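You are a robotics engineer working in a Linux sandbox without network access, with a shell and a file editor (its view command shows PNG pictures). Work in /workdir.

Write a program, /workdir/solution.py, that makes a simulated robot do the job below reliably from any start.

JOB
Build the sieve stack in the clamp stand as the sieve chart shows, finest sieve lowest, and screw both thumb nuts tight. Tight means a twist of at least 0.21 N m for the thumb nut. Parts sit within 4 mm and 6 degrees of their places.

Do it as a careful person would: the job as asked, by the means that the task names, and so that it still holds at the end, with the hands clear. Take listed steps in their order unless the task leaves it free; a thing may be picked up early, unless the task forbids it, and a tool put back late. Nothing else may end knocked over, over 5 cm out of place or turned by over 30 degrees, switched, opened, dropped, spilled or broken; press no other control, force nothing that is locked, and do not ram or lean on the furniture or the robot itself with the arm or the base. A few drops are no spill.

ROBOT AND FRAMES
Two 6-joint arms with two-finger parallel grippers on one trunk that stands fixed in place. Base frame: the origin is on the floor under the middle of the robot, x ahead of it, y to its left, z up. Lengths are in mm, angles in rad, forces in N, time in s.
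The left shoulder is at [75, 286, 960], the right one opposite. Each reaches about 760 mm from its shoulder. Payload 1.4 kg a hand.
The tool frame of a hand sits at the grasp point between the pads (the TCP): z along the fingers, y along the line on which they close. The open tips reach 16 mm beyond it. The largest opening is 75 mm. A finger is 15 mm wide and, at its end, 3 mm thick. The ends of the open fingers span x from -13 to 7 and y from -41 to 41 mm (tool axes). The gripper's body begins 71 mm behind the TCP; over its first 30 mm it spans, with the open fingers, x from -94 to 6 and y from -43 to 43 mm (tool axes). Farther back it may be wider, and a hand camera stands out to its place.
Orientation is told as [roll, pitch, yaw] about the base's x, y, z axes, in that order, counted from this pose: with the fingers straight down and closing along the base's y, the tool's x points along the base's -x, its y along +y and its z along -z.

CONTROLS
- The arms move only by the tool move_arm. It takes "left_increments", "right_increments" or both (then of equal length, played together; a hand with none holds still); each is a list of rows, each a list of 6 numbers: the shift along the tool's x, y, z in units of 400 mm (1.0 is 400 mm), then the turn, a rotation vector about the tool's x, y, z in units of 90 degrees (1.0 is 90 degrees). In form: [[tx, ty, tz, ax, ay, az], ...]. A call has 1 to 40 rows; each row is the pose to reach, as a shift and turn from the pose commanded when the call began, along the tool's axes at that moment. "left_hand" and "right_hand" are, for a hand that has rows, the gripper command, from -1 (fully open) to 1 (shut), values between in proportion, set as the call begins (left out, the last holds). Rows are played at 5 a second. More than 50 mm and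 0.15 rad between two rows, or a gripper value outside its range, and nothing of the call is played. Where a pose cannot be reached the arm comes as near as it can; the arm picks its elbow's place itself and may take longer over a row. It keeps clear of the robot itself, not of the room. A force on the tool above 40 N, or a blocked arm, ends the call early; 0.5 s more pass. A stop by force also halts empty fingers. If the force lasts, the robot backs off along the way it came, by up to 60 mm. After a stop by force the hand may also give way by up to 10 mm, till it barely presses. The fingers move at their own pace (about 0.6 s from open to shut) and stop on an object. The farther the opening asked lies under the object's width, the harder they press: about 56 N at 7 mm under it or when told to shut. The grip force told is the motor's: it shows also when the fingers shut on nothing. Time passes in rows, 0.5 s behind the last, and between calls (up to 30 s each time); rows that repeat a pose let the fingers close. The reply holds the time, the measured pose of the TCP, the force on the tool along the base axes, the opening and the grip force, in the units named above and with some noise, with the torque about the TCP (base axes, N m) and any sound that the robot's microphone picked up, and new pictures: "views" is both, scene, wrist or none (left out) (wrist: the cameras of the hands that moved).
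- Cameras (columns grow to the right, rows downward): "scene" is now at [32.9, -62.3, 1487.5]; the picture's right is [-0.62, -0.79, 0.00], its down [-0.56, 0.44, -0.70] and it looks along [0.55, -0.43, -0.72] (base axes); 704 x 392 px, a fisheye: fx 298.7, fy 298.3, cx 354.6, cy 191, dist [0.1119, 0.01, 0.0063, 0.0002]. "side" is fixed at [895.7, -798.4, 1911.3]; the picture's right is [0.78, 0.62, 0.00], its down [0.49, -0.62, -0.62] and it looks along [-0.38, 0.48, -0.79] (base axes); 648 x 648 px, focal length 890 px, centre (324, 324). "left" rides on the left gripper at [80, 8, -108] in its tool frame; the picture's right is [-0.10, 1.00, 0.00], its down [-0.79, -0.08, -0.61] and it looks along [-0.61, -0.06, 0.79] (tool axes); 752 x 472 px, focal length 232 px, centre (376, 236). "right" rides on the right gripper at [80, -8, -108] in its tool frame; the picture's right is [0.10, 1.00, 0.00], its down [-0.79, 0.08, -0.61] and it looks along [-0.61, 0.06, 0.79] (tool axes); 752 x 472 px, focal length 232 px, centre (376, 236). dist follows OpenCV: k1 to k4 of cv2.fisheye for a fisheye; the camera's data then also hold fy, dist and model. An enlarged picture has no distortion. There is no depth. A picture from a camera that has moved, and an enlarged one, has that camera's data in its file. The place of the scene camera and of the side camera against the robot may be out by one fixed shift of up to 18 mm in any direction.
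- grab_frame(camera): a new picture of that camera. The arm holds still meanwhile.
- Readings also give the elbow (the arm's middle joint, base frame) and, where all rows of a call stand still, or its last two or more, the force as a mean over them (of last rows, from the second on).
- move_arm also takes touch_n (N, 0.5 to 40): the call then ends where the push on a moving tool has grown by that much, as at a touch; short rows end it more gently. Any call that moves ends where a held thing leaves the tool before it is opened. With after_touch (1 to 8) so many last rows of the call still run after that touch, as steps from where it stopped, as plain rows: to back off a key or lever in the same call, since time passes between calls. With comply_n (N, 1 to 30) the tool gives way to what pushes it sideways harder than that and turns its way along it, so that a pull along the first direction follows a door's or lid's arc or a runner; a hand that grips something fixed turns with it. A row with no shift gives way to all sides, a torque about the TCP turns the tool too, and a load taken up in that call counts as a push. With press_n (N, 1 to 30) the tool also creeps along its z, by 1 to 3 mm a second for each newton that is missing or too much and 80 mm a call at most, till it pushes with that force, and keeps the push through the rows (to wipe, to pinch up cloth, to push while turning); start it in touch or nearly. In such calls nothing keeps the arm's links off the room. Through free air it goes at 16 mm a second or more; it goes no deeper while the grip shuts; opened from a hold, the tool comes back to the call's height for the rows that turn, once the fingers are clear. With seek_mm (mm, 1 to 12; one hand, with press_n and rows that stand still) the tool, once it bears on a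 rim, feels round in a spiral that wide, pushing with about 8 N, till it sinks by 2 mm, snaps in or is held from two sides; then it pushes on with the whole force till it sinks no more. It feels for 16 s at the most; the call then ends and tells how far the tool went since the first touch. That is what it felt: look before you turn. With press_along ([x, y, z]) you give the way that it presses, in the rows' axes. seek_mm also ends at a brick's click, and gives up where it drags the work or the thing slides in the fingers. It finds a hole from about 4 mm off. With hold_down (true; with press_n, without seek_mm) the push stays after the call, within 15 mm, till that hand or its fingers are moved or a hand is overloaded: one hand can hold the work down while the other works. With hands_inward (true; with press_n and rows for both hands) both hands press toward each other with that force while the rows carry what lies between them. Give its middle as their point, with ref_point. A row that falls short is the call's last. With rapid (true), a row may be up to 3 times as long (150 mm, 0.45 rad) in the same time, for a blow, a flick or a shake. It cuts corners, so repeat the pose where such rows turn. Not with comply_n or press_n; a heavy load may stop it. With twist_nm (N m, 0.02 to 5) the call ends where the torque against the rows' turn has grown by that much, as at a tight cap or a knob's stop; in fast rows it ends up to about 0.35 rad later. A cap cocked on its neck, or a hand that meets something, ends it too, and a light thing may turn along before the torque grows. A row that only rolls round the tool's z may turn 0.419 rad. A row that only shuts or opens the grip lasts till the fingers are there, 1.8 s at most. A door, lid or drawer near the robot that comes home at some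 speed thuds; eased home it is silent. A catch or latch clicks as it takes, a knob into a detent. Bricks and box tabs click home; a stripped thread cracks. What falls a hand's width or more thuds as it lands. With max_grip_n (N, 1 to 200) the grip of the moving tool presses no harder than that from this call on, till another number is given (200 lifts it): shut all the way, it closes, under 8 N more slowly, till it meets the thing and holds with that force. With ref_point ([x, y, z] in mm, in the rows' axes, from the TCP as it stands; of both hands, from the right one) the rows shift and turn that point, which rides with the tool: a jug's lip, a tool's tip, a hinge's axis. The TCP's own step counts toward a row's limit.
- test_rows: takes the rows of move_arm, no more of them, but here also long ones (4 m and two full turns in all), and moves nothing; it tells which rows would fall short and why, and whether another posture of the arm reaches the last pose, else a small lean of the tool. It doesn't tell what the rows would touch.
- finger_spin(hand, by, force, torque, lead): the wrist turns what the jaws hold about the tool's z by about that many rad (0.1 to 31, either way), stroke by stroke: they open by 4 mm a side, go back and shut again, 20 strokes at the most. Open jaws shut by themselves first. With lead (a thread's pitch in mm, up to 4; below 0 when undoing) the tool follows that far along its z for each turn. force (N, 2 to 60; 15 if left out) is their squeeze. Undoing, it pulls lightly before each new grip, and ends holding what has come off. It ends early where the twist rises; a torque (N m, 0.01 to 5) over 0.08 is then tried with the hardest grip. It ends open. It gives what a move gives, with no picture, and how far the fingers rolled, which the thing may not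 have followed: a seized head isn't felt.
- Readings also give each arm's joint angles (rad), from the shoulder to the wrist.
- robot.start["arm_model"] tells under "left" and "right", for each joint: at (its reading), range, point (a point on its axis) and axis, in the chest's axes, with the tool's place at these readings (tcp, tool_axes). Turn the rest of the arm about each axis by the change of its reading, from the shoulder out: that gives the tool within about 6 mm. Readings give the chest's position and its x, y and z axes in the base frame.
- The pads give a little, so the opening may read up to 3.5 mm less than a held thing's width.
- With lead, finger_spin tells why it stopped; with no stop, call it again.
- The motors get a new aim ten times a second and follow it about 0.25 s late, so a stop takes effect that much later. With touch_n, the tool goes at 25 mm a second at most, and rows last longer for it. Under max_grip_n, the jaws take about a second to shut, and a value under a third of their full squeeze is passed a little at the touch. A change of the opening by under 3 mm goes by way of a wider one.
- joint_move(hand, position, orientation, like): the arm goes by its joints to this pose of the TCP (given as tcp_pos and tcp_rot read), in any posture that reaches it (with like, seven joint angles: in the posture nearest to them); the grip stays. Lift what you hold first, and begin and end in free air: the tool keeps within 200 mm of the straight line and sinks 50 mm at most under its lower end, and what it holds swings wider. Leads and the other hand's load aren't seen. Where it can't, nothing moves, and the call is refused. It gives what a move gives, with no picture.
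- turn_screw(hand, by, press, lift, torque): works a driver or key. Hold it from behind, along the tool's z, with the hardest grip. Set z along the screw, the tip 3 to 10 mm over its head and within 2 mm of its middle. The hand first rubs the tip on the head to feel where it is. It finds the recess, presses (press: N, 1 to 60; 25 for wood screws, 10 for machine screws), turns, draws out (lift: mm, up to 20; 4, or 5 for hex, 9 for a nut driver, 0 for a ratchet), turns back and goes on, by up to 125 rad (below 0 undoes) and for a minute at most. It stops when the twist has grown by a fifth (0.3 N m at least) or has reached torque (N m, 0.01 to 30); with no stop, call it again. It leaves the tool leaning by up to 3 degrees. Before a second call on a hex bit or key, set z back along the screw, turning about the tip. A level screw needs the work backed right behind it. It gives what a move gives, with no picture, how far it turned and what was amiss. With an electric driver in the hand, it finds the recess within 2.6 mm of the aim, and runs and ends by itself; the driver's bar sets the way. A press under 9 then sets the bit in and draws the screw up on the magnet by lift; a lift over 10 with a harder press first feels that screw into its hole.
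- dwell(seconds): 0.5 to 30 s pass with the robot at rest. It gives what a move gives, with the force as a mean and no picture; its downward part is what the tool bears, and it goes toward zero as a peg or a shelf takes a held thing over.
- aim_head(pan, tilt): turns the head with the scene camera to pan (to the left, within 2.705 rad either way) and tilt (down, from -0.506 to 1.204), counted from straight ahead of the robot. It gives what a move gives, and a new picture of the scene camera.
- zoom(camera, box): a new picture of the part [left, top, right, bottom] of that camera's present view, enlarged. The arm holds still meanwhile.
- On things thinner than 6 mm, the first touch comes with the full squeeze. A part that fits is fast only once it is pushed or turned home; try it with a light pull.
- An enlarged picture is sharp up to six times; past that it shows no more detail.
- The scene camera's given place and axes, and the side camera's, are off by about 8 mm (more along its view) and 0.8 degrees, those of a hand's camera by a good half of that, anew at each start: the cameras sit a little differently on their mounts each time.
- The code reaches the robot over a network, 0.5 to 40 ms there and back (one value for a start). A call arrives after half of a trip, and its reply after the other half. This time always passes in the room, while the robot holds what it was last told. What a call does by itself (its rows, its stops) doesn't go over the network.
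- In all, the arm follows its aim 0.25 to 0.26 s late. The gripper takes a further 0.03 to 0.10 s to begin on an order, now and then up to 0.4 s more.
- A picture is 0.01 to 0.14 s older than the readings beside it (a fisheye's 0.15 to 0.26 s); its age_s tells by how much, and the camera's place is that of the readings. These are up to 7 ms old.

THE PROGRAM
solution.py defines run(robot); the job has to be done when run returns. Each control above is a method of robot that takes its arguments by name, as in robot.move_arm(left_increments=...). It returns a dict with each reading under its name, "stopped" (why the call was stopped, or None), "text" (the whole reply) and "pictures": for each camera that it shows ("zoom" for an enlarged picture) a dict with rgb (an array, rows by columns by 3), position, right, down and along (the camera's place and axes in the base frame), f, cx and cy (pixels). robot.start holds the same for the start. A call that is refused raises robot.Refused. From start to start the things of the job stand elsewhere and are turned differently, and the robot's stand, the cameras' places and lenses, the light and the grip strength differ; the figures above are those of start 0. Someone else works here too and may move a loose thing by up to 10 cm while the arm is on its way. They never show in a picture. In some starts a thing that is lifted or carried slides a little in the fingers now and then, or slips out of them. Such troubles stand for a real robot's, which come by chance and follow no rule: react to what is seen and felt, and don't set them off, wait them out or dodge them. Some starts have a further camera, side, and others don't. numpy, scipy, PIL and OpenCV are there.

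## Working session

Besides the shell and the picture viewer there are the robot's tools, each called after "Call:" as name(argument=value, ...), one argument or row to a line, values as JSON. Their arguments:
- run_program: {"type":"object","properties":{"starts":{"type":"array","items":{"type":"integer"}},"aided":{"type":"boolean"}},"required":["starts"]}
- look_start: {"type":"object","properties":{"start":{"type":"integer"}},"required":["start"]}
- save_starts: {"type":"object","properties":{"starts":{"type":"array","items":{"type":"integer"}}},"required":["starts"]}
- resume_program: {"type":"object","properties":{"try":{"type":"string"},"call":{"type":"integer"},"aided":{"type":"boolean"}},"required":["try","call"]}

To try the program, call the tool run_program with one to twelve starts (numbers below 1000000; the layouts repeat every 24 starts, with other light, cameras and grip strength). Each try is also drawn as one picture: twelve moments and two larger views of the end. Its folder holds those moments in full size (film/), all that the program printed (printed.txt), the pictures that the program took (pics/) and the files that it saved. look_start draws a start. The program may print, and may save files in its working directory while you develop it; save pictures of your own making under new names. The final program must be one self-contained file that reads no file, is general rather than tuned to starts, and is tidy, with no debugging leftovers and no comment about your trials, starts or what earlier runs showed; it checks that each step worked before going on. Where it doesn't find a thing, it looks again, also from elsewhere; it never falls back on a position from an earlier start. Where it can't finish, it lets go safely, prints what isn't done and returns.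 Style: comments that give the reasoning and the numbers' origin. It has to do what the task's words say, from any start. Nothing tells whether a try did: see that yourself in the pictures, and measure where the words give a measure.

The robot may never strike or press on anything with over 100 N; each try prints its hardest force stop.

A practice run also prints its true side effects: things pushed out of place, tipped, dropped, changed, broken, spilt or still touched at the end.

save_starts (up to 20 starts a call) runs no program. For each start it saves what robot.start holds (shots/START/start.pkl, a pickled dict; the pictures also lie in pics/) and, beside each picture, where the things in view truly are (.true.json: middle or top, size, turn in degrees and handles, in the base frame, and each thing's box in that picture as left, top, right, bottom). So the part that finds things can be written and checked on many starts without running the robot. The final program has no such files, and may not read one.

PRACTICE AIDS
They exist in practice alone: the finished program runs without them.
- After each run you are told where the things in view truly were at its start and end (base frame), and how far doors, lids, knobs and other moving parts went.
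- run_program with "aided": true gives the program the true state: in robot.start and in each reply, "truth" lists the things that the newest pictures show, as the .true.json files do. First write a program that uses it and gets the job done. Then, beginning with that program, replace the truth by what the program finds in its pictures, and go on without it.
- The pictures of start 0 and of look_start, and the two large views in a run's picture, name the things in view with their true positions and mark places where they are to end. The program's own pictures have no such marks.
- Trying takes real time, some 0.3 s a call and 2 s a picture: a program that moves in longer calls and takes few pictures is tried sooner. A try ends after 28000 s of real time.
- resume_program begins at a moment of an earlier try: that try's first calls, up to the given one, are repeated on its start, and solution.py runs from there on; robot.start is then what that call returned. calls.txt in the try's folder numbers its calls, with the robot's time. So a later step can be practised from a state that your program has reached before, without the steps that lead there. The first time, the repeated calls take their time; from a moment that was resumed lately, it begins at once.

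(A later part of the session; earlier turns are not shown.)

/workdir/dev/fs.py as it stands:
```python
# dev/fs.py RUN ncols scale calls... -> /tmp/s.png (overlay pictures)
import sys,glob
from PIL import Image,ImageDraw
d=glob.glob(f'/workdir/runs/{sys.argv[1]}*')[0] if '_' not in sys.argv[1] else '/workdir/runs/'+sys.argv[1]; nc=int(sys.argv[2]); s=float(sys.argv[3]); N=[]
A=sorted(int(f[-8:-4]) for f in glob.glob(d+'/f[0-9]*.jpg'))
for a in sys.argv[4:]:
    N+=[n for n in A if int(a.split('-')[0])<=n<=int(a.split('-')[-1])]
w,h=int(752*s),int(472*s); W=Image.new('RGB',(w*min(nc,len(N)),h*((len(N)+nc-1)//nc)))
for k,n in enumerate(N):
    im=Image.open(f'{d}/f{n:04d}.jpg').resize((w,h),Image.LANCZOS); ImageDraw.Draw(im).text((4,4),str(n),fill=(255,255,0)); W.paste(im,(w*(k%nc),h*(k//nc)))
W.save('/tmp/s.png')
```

Call:
run_program(
  starts=[51,54],
)

```text
start 51: the program ran to its end; ended at 1523 s after 1072 calls; force stops 0; side effects: sieve nut1 is still touched; picture: runs/031_start51/film.png
truly, at the start (base frame, mm): sieve pan middle [489.0, 188.0, 790.0], turned -10.0 degrees; test sieve middle [383.0, 203.0, 790.0], turned 162.0 degrees; test sieve middle [487.0, -175.0, 790.0], turned -88.0 degrees; test sieve middle [473.0, 277.0, 790.0], turned -176.0 degrees; test sieve middle [335.0, 112.0, 790.0], turned -86.0 degrees; test sieve middle [467.0, -78.0, 790.0], turned -88.0 degrees; test sieve middle [378.0, 295.0, 790.0], turned 129.0 degrees; sieve lid middle [362.0, -254.0, 786.0], turned -122.0 degrees; clamp bar middle [310.0, -65.0, 781.0], turned 93.0 degrees; spacer sleeve middle [378.0, -3.0, 783.0], turned 175.0 degrees; spacer sleeve middle [376.0, 44.0, 783.0], turned 30.0 degrees; thumb nut middle [487.0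, -274.0, 782.0], turned 20.0 degrees; thumb nut middle [357.0, -178.0, 782.0], turned 4.0 degrees; clamp stand middle [465.0, 60.0, 898.0], turned -90.0 degrees; sieve chart middle [577.0, -26.0, 803.0], turned -89.0 degrees
truly, at the end (base frame, mm): sieve pan middle [466.0, 59.0, 804.0], turned -1.0 degrees; test sieve middle [466.0, 59.0, 828.0], turned 171.0 degrees; test sieve middle [466.0, 59.0, 852.0], turned -94.0 degrees; test sieve middle [467.0, 59.0, 876.0], turned 175.0 degrees; test sieve middle [467.0, 59.0, 900.0], turned -58.0 degrees; test sieve middle [468.0, 59.0, 924.0], turned -102.0 degrees; test sieve middle [468.0, 59.0, 948.0], turned 108.0 degrees; sieve lid middle [468.0, 58.0, 968.0], turned -105.0 degrees; clamp bar middle [465.0, 59.0, 985.0], turned 90.0 degrees; spacer sleeve middle [465.0, 2.0, 999.0], turned 168.0 degrees; spacer sleeve middle [465.0, 118.0, 999.0], turned 3.0 degrees; thumb nut middle [465.0, 2.0, 1021.0], turned 52.0 degrees; thumb nut middle [280.0, -282.0, 888.0], turned -21.0 degrees; clamp stand middle [465.0, 60.0, 898.0], turned -90.0 degrees; sieve chart middle [577.0, -26.0, 803.0], turned -89.0 degrees; soil probe middle [660.0, -200.0, 785.0], turned 0.0 degrees
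truly, parts that move: low spot switch turns from -18 (shut) to 18 (open) degrees: 18 at the start, 18 to 18 on the way, 18 at the end; light bar switch turns from -18 (shut) to 18 (open) degrees: 18 at the start, 18 to 18 on the way, 18 at the end; high spot switch turns from -18 (shut) to 18 (open) degrees: 18 at the start, 18 to 18 on the way, 18 at the end
108 Could not fit the 0.5 mm sieve: the 0.5 mm sieve is not where it was seen before.
354 Could not fit the bar: the right hand's camera does not find the stand.
417 Could not fit the bar: the right hand's camera does not find the stand.
666 Could not fit the sleeve: the left hand's camera does not find the stand.
736 Could not fit the sleeve: the left hand's camera does not find the stand.
858 Could not fit the nut: the nut does not come to rest over its seat.
977 Could not fit the nut: the nut stops 10 mm from its seat.
1054 Could not fit the nut: the right arm was stopped (stopped in row 6 (right hand): the held thing left the tool; the commanded pose is now the measured one).
1068 Could not fit the nut: the right arm falls short.
1069 Could not fit the nut: the right arm falls short.
1070 Could not fit the nut: the right arm falls short.
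1071 Could not fit the nut: the right arm falls short.
1072 Could not clear the hands: the right arm falls short.
left 6
calls 1072 t 1523.5 wall 2463 {'move_arm': (647, 1552), 'aim_head': (8, 15), 'zoom': (417, 478)}

start 54: the program ran to its end; ended at 821 s after 505 calls; force stops 0; side effects: none; picture: runs/031_start54/film.png
truly, at the start (base frame, mm): sieve pan middle [587.0, 48.0, 790.0], turned -69.0 degrees; test sieve middle [459.0, 46.0, 790.0], turned -88.0 degrees; test sieve middle [585.0, -386.0, 790.0], turned 114.0 degrees; test sieve middle [563.0, 140.0, 790.0], turned -71.0 degrees; test sieve middle [453.0, -53.0, 790.0], turned -100.0 degrees; test sieve middle [563.0, -218.0, 790.0], turned -89.0 degrees; test sieve middle [467.0, 129.0, 790.0], turned 81.0 degrees; sieve lid middle [478.0, -453.0, 786.0], turned 150.0 degrees; clamp bar middle [411.0, -184.0, 781.0], turned -81.0 degrees; spacer sleeve middle [480.0, -114.0, 783.0], turned 171.0 degrees; spacer sleeve middle [473.0, -352.0, 783.0], turned 108.0 degrees; thumb nut middle [577.0, -313.0, 782.0], turned -26.0 degrees; thumb nut middle [474.0, -163.0, 782.0], turned -82.0 degrees; clamp stand middle [565.0, -90.0, 898.0], turned -90.0 degrees
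truly, at the end (base frame, mm): sieve pan middle [566.0, -90.0, 804.0], turned -22.0 degrees; test sieve middle [566.0, -90.0, 828.0], turned -119.0 degrees; test sieve middle [566.0, -91.0, 852.0], turned 136.0 degrees; test sieve middle [566.0, -91.0, 876.0], turned -62.0 degrees; test sieve middle [566.0, -91.0, 900.0], turned -126.0 degrees; test sieve middle [566.0, -91.0, 924.0], turned -82.0 degrees; test sieve middle [565.0, -90.0, 948.0], turned 53.0 degrees; sieve lid middle [566.0, -89.0, 968.0], turned -166.0 degrees; clamp bar middle [565.0, -90.0, 985.0], turned 90.0 degrees; spacer sleeve middle [480.0, -114.0, 783.0], turned 171.0 degrees; spacer sleeve middle [473.0, -352.0, 783.0], turned 108.0 degrees; thumb nut middle [577.0, -313.0, 782.0], turned -26.0 degrees; thumb nut middle [474.0, -163.0, 782.0], turned -82.0 degrees
truly, parts that move: low spot switch turns from -18 (shut) to 18 (open) degrees: 18 at the start, 18 to 18 on the way, 18 at the end; high spot switch turns from -18 (shut) to 18 (open) degrees: 18 at the start, 18 to 18 on the way, 18 at the end; light bar switch turns from -18 (shut) to 18 (open) degrees: 18 at the start, 18 to 18 on the way, 18 at the end
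213 Could not fit the 4 mm sieve: the 4 mm sieve is not where it was seen before.
240 Could not fit the 4 mm sieve: the 4 mm sieve is not where it was seen before.
266 Could not fit the 4 mm sieve: the 4 mm sieve is not where it was seen before.
360 Could not fit the bar: the bar is not in the fingers, which read 0 mm.
361 Could not fit the bar: the right arm was stopped (stopped in row 1 (right hand): the held thing left the tool; the commanded pose is now the measured one).
459 Could not fit the bar: the bar does not sit on its seat.
480 Could not fit the bar: the bar is not where it was seen before.
502 Could not fit the bar: the bar is not where it was seen before.
left 10
calls 505 t 821.3 wall 1151 {'move_arm': (299, 716), 'aim_head': (7, 16), 'zoom': (199, 213)}
```

```bash
cd /workdir
grep -E 'PICK|checkpoint|Could|!!' runs/031_start51/log.txt | grep -v checkpoint | cut -c1-130; echo; grep -E 'PICK' runs/031_start54/log.txt | cut -c1-130
```

```text
22 t=38 PICK pan [479.1 197.  785.7] left tilt 38 yaw -14/-6 ease 15
50 t=93 PICK 0.125 mm sieve [371.8 209.8 785.7] left tilt 38 yaw -16/-6 ease 15
79 t=134 PICK 0.25 mm sieve [ 482.8 -169.4  785.7] right tilt 38 yaw 17/10 ease 15
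104 t=178 PICK 0.5 mm sieve [461.  286.5 785.7] left tilt 38 yaw -2/-6 ease 16
108 Could not fit the 0.5 mm sieve: the 0.5 mm sieve is not where it was seen before.
126 t=220 PICK 0.5 mm sieve [532.3 261.8 785.7] left tilt 38 yaw -5/-6 ease 16
154 t=269 PICK 1 mm sieve [324.7 116.9 785.7] left tilt 38 yaw -35/-6 ease 15
183 t=309 PICK 2 mm sieve [461.  -71.6 785.7] right tilt 38 yaw 30/14 ease 15
212 t=358 PICK 4 mm sieve [365.3 303.2 785.7] left tilt 38 yaw 1/-22 ease 16
261 t=429 PICK lid [ 357.5 -250.8  785.7] right tilt 38 yaw 9/26 ease 16
287 t=471 PICK bar [301.6 -62.2 785.7] right tilt 38 yaw 93/32 ease 14
314 t=512 PICK bar [455.7  66.3 989.7] right tilt 78 yaw 32/92 ease 14
354 Could not fit the bar: the right hand's camera does not find the stand.
387 t=613 PICK bar [455.6  66.3 989.7] right tilt 78 yaw 34/92 ease 14
417 Could not fit the bar: the right hand's camera does not find the stand.
  !! 430 None [('heard', 'thud, thud')]
450 t=706 PICK bar [632.9 149.4 785.7] left tilt 34 yaw 355/-28 ease 4
478 t=762 PICK bar [455.6  66.3 989.7] left tilt 72 yaw -28/-88 ease 12
560 t=852 PICK sleeve [369.1   2.  785.7] right tilt 38 yaw 44/38 ease 15
593 t=904 PICK sleeve [366.8  49.9 785.7] left tilt 40 yaw -39/-24 ease 15
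666 Could not fit the sleeve: the left hand's camera does not find the stand.
698 t=1030 PICK sleeve [376.4  42.6 785.7] left tilt 38 yaw -11/-24 ease 14
736 Could not fit the sleeve: the left hand's camera does not find the stand.
768 t=1129 PICK sleeve [384.7  38.1 785.7] left tilt 38 yaw 3/-24 ease 14
805 t=1182 PICK nut [ 484.4 -268.8  785.7] right tilt 38 yaw 4/38 ease 17
858 Could not fit the nut: the nut does not come to rest over its seat.
891 t=1295 PICK nut [ 493.  -267.8  785.7] right tilt 38 yaw 4/38 ease 17
977 Could not fit the nut: the nut stops 10 mm from its seat.
1009 t=1434 PICK nut [ 502.5 -267.9  785.7] right tilt 38 yaw 4/38 ease 17
1045 t=1482 PICK nut [ 351.6 -175.   785.7] right tilt 50 yaw 23/47 ease 14
  !! 1054 stopped in row 6 (right hand): the held thing left the tool; the commanded pose is now the measured one []
1054 Could not fit the nut: the right arm was stopped (stopped in row 6 (right hand): the held thing left the tool; the commanded 
  !! 1068 None [('right hand out of reach, approached as f', "row 8 (row 8: the arm would meet the robot's body; short by 23.0 mm 
1068 Could not fit the nut: the right arm falls short.
  !! 1069 None [('right hand out of reach, approached as f', "row 1 (row 1: the arm would meet the robot's body; short by 26.0 mm 
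1069 Could not fit the nut: the right arm falls short.
  !! 1070 None [('right hand out of reach, approached as f', "row 1 (row 1: the arm would meet the robot's body; short by 26.0 mm 
1070 Could not fit the nut: the right arm falls short.
  !! 1071 None [('right hand out of reach, approached as f', "row 1 (row 1: the arm would meet the robot's body; short by 26.0 mm 
1071 Could not fit the nut: the right arm falls short.
  !! 1072 None [('right hand out of reach, approached as f', "row 1 (row 1: the arm would meet the robot's body; short by 27.0 mm 
1072 Could not clear the hands: the right arm falls short.

22 t=41 PICK pan [592.7  35.8 794.3] left tilt 46 yaw -54/-9 ease 13
52 t=98 PICK 0.125 mm sieve [462.5  35.7 794.3] right tilt 38 yaw 40/7 ease 14
94 t=158 PICK 0.25 mm sieve [ 582.5 -402.   794.3] right tilt 38 yaw -11/7 ease 16
122 t=201 PICK 0.5 mm sieve [569.2 129.3 794.3] left tilt 52 yaw -19/-9 ease 13
152 t=250 PICK 1 mm sieve [454.1 -64.1 794.3] right tilt 38 yaw 31/7 ease 15
180 t=298 PICK 2 mm sieve [ 563.2 -231.6  794.3] right tilt 38 yaw 8/11 ease 16
210 t=342 PICK 4 mm sieve [471.3 118.9 794.3] right tilt 38 yaw 46/23 ease 14
232 t=383 PICK 4 mm sieve [412.3 137.1 794.3] right tilt 38 yaw 51/22 ease 14
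260 t=432 PICK 4 mm sieve [412.4 137.1 794.3] right tilt 38 yaw 51/22 ease 14
286 t=479 PICK 4 mm sieve [412.3 137.1 794.3] right tilt 38 yaw 51/22 ease 14
317 t=526 PICK lid [ 472.7 -465.7  794.3] right tilt 38 yaw -22/22 ease 17
346 t=567 PICK bar [ 409.4 -194.5  794.3] right tilt 40 yaw 98/-2 ease 12
380 t=620 PICK bar [ 422.7 -193.4  794.3] right tilt 42 yaw 88/-12 ease 12
412 t=669 PICK bar [ 565.6 -102.9  998.3] left tilt 84 yaw -12/-92 ease 12
477 t=764 PICK bar [283.6  36.9 794.3] right tilt 40 yaw 359/-2 ease 12
499 t=805 PICK bar [283.6  36.9 794.3] right tilt 40 yaw 359/-2 ease 12
```

```bash
cd /workdir && cat > dev/lg.sh <<'EOF'
#!/bin/bash
# dev/lg.sh RUN a b [grep]: log lines of calls a..b
awk -v a=$2 -v b=$3 '{n=($1=="!!")?$2:$1; if (n+0>0) c=n+0; if (c>=a && c<=b) print}' /workdir/runs/$1/log.txt | grep -E "${4:-.}" | sed -E 's/ +/ /g; s/ [0-9.]+s$//; s/\[ /[/g' | cut -c1-130
EOF
chmod +x dev/lg.sh; dev/lg.sh 031_start51 104 108; dev/lg.sh 031_start51 265 356
```

```text
 104 ASM r12 s0.66 d [-1. 3.7 0.4] a [-0.1 0.4 0.6]
 104 SIEVE r5 s0.69 d [0.7 -0.3 -0.1] a [-0.2 0.1 -0. ]
== checkpoint 104 t 178 wall 205
104 t=178 PICK 0.5 mm sieve [461. 286.5 785.7] left tilt 38 yaw -2/-6 ease 16
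 108 SIEVE r25 s0.13 d [21.7 -15.9 5.4] a [2.3 2.3 0. ]
108 Could not fit the 0.5 mm sieve: the 0.5 mm sieve is not where it was seen before.
 265 LID r25 s0.73 d [-4.5 0.9 -2.8] a [-0.3 -0.7 0. ]
 267 LID r7 s0.69 d [-0. 0.2 -0.4] a [-0. 0.1 0. ]
 269 LID r5 s0.69 d [-0.6 0.1 -0.2] a [0. 0.1 -0. ]
 274 LID r6 s0.60 d [0.6 -1.1 0.2] a [0. 0. 0.]
 held gap 22.4 hold [12.6 -0. 23.8] offset [5. -1.7 -13.1] skew [-0.3 -0.5 -1.5]
 276 ASM r20 s0.60 d [3.2 -2.9 -1.5] a [0.2 0.3 0.1]
 276 LID r6 s0.68 d [-0.4 -0.3 0.1] a [-0.3 -0. 0. ]
 279 ASM r7 s0.54 d [-0.2 -0.7 -1.5] a [0. -0.6 1.6]
 279 LID r3 s0.60 d [0.2 0.2 -0.1] a [0.1 0. 0. ]
 279 miss [-1.1 -1.4 17.3] lean 1.1 gap 22.4 
 281 ASM r7 s0.51 d [-0.4 0.6 2. ] a [0.1 -0.1 -0.5]
 281 LID r3 s0.67 d [-0.2 -0.2 0.1] a [-0.1 0. -0. ]
 281 miss [-0.7 -0.6 8. ] lean 0.4 gap 22.4 
 283 lowered [-0. 0.7 1.1] cmd [3.2 2.3 3.8]
 284 ASM r7 s0.56 d [-0.6 1.5 -0.4] a [0. 0.1 0.7]
 284 LID r3 s0.69 d [0.5 0.3 -0.1] a [0.1 -0.1 0. ]
 284 miss [0.7 -0.9 1.1] lean 0.2 gap 22.4 
 287 ASM r12 s0.60 d [0.3 -0.1 -0.3] a [-0.2 0.7 -1.9]
 287 LID r5 s0.75 d [1.2 -1. 1.2] a [0.3 -0.6 -0. ]
== checkpoint 287 t 471 wall 643
287 t=471 PICK bar [301.6 -62.2 785.7] right tilt 38 yaw 93/32 ease 14
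 290 BAR r25 s0.80 d [-6.4 5.1 -4.3] a [2.7 3. 0.3]
 293 BAR r7 s0.64 d [-0.7 0.6 2.2] a [-0.1 -2.1 -0.3]
 295 BAR r5 s0.69 d [-1.8 0.9 0.1] a [-0.4 -1.5 0.3]
 300 BAR r6 s0.64 d [-0.8 -0.1 0.4] a [-0. -0.1 -0. ]
 held gap 23.0 hold [7.5 -0.1 17.2] offset [5.2 0.4 -12.4] skew [-0.2 0.9 -1.3]
 302 ASM r20 s0.57 d [0.9 -1.2 0.4] a [0.2 -0. -0.2]
 302 BAR r6 s0.73 d [-0.8 -0.3 0.3] a [1.7 1.4 0.3]
 305 ASM r7 s0.56 d [-0.5 -3.2 -0.9] a [0.2 -0.8 0.9]
 305 BAR r3 s0.68 d [0.2 -0. 0. ] a [-0.7 -0.6 -0. ]
 305 miss [-2.3 1.7 12.9] lean 1.6 gap 23.0 
 308 ASM r7 s0.54 d [1.9 1.3 -3.6] a [-0.2 -0.1 1.3]
 308 BAR r3 s0.69 d [-0.1 -0.1 0.1] a [0.4 0.3 0. ]
 308 miss [-3.6 -0.2 6.7] lean 0.6 gap 23.0 
 310 ASM r7 s0.54 d [-0.8 -0.1 -0.1] a [0.1 0. -0.4]
 310 BAR r3 s0.70 d [0. 0. -0.] a [0.1 0.1 -0. ]
 310 miss [-0.1 -0.4 4.1] lean 0.2 gap 23.0 
 311 lowered [1.6 2.3 5.1] cmd [2.3 -1. 0.7]
 312 ASM r7 s0.52 d [1.2 1.7 3.9] a [-0. -0.1 1.5]
 312 BAR r3 s0.72 d [-0. -0. 0.] a [-0. 0. 0.]
 312 miss [-0.6 1.7 -0.7] lean 1.2 gap 23.0 
314 t=512 PICK bar [455.7 66.3 989.7] right tilt 78 yaw 32/92 ease 14
 317 ASM r25 s0.60 d [-3.3 -0.4 0.3] a [0.9 0.7 -3.2]
 318 BAR r8 s0.79 d [7. 4. 0.6] a [0.2 0. 1.8]
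 320 BAR r7 s0.70 d [1.4 -3.4 -0.5] a [-0.1 -0. -0. ]
 322 BAR r5 s0.62 d [-0.1 -1.7 0.5] a [0.3 -0.2 0.1]
 327 BAR r6 s0.69 d [0.5 0.3 0.6] a [-0.4 -0.1 -0.2]
 held gap 23.2 hold [7.5 -0.1 24.4] offset [17.3 -2.2 -9.6] skew [-1. 0.1 -1.3]
 329 ASM r30 s0.47 d [1.5 -2. -0.9] a [-1.5 1.3 -0.2]
 329 BAR r6 s0.84 d [0.2 -0.6 -0.1] a [0. -0.9 -0. ]
 331 ASM r10 s0.58 d [0.3 -2.8 0.5] a [1.4 -1.1 -1.7]
 333 ASM r10 s0.57 d [1.5 -0.8 1.7] a [0.3 -0.4 -1.2]
 335 ASM r10 s0.45 d [1.3 0.8 -1. ] a [-0.6 0.3 -0.3]
 338 ASM r7 s0.52 d [-1.5 -3.8 -0.8] a [1.1 -0.7 1.2]
 339 RODS r3 s0.62 d [-1.9 -1.2 0.5] a [-0.2 0. 2. ]
 339 BAR r3 s0.75 d [0.1 -0.4 -0.3] a [-0. -0.5 0.2]
 339 miss [6. 3.1 51.2] lean 1.3 gap 23.2 
 343 ASM r7 s0.42 d [2.1 -1. -0.5] a [0.1 -0.6 -2. ]
 344 ASM r27 s0.44 d [2.4 -1. -1.1] a [-4.3 -2.8 -0.6]
 345 RODS r3 s0.65 d [-2.1 -2.6 2.8] a [-0.4 1.7 0.5]
 345 BAR r3 s0.74 d [-0.1 -0. -2.3] a [-1.2 -0.2 0.2]
 345 miss [-0.2 -6.1 44.6] lean 3.5 gap 23.2 
 349 ASM r7 s0.39 d [0.8 6. -2.7] a [1.5 -0.8 -0.2]
 350 ASM r27 s0.43 d [-0.7 11.3 -2.3] a [4.7 0.1 -0. ]
 351 RODS r3 s0.58 d [-0.5 -1.9 2.5] a [-0.8 0.7 -0.1]
 351 BAR r3 s0.77 d [-0.1 0.4 0.1] a [-0.1 0.2 -0.1]
 351 miss [0.1 -3.4 43.1] lean 4.1 gap 23.2 
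 353 ASM r7 s0.38 d [0.7 2.9 -0.5] a [-0.8 -0.8 -0.1]
 354 ASM r27 s0.41 d [2.3 -2.6 -0.8] a [-1.2 -1.7 -0. ]
354 Could not fit the bar: the right hand's camera does not find the stand.
```

```bash
cd /workdir && python3 dev/fs.py 031_start51 3 0.66 333 335 338 339 343 345 349 351 354
```

```text
(no output)
```

View /tmp/s.png

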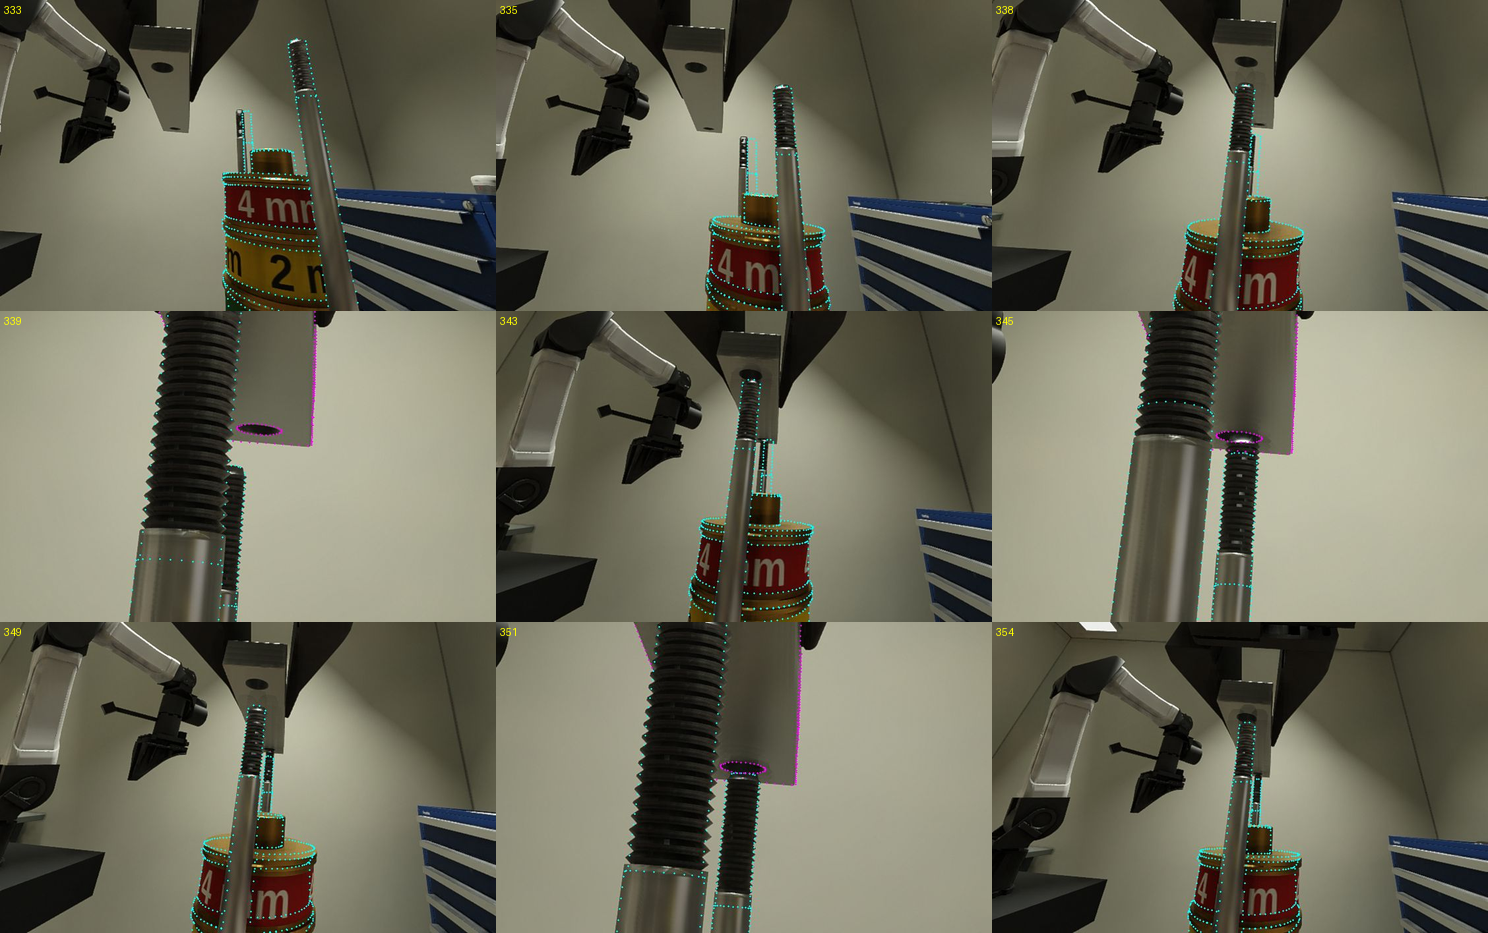

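```bash
cd /workdir && dev/lg.sh 031_start51 606 666 'ASM|RODS|miss|lowered|Could' | head -60; python3 dev/fs.py 031_start51 3 0.66 612 613 617 618 665 666 735 736 821 822 823 824 825
```

```text
 606 ASM r20 s0.51 d [-9.2 -0.3 -16.5] a [1.5 2.3 -6.2]
 609 ASM r7 s0.51 d [2.9 -7. 0.6] a [1. 1.9 2.6]
 610 RODS r3 s0.66 d [-3.5 1.8 1.8] a [-0.5 -0.5 -0.8]
 610 miss [2. 5.2 37.9] lean 1.4 gap 17.5 
 612 ASM r7 s0.52 d [3. -2.8 -1.6] a [0.6 0.6 0.6]
 613 RODS r3 s0.67 d [2.2 0.5 2.3] a [-0.2 -0.1 2.6]
 613 miss [-1.8 3.4 32.8] lean 0.3 gap 17.5 
 615 ASM r7 s0.49 d [-2.5 -0.1 -2.5] a [0.2 0.2 -2.8]
 616 RODS r3 s0.71 d [-3.1 1. -1.2] a [-0.1 -0.6 -0.6]
 616 miss [2. -0.6 37.8] lean 0.4 gap 17.5 
 619 ASM r7 s0.52 d [3.7 -0.2 2.2] a [0.3 0.3 1.3]
 620 RODS r3 s0.66 d [2.6 0.4 1.9] a [-0.5 0.1 2.1]
 620 miss [-2.1 -0.1 30.3] lean 0.3 gap 17.5 
 622 ASM r7 s0.49 d [-2.9 -1.1 -3.1] a [0.7 0.2 -2.3]
 623 RODS r3 s0.69 d [-3.7 1.9 1.8] a [-0.6 -0.5 -0.8]
 623 miss [3.7 -0.1 33.9] lean 0.4 gap 17.5 
 625 ASM r7 s0.51 d [4.2 -0.4 -0.5] a [0.2 0.5 1. ]
 626 RODS r3 s0.64 d [1.7 0.9 0.6] a [-0.3 -0.2 2.5]
 626 miss [-1.2 -0.1 35.8] lean 0.7 gap 17.5 
 630 lowered [5.4 -1.4 30.2] cmd [-1.7 -0.5 -2.7]
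 631 ASM r7 s0.49 d [-1.7 -0.5 -2.2] a [1. -0.2 -1.9]
 631 miss [7. -1. 30.9] lean 3.3 gap 17.5 
 633 ASM r7 s0.48 d [0.2 0.3 0.1] a [-1.1 0.5 -1.7]
 634 RODS r3 s0.72 d [-2.9 0.7 1.3] a [0.1 -0.8 -0.2]
 634 miss [5.8 -1.5 36.2] lean 1.3 gap 17.5 
 639 ASM r7 s0.52 d [3.1 -0.6 -0.6] a [0.4 0.6 1.2]
 640 RODS r3 s0.62 d [2. 0.3 0.3] a [0.1 0. 2.6]
 640 miss [-1. 1.1 32.6] lean 0.6 gap 17.5 
 644 ASM r7 s0.50 d [-2.9 -2. -0.8] a [0.3 -0.2 -2.8]
 645 RODS r3 s0.71 d [-3.5 1.5 -0.9] a [-0.3 -0.3 -0.8]
 645 miss [3.6 -0.1 37.5] lean 0.2 gap 17.5 
 648 ASM r7 s0.52 d [4.2 0.3 0.5] a [-0. 0.6 1. ]
 649 RODS r3 s0.71 d [-3.1 1.3 1.8] a [-0.5 -0.6 -1.1]
 649 miss [-1.7 -1.8 30.4] lean 0.6 gap 17.5 
 653 ASM r7 s0.50 d [2.6 -1.4 -0.3] a [0.5 0.7 1.1]
 654 RODS r3 s0.67 d [-3.6 1.8 -0.9] a [-0.4 -0.7 -0.7]
 654 miss [2.1 -0.6 36.3] lean 0.4 gap 17.5 
 657 ASM r7 s0.51 d [2.6 -3. 0.3] a [0.7 0.3 0.8]
 658 RODS r3 s0.66 d [0.8 1.8 -1.2] a [-0.5 -0.1 2.7]
 658 miss [-0.2 0.5 33.1] lean 0.2 gap 17.5 
 664 lowered [-0.1 -0.1 -1. ] cmd [3. -1.2 1.9]
 665 ASM r7 s0.39 d [-1.9 0.1 2.7] a [-2.3 -1.4 2. ]
 666 ASM r27 s0.38 d [-7.2 6.5 5.7] a [-5.1 -2.8 -2.7]
666 Could not fit the sleeve: the left hand's camera does not find the stand.
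```

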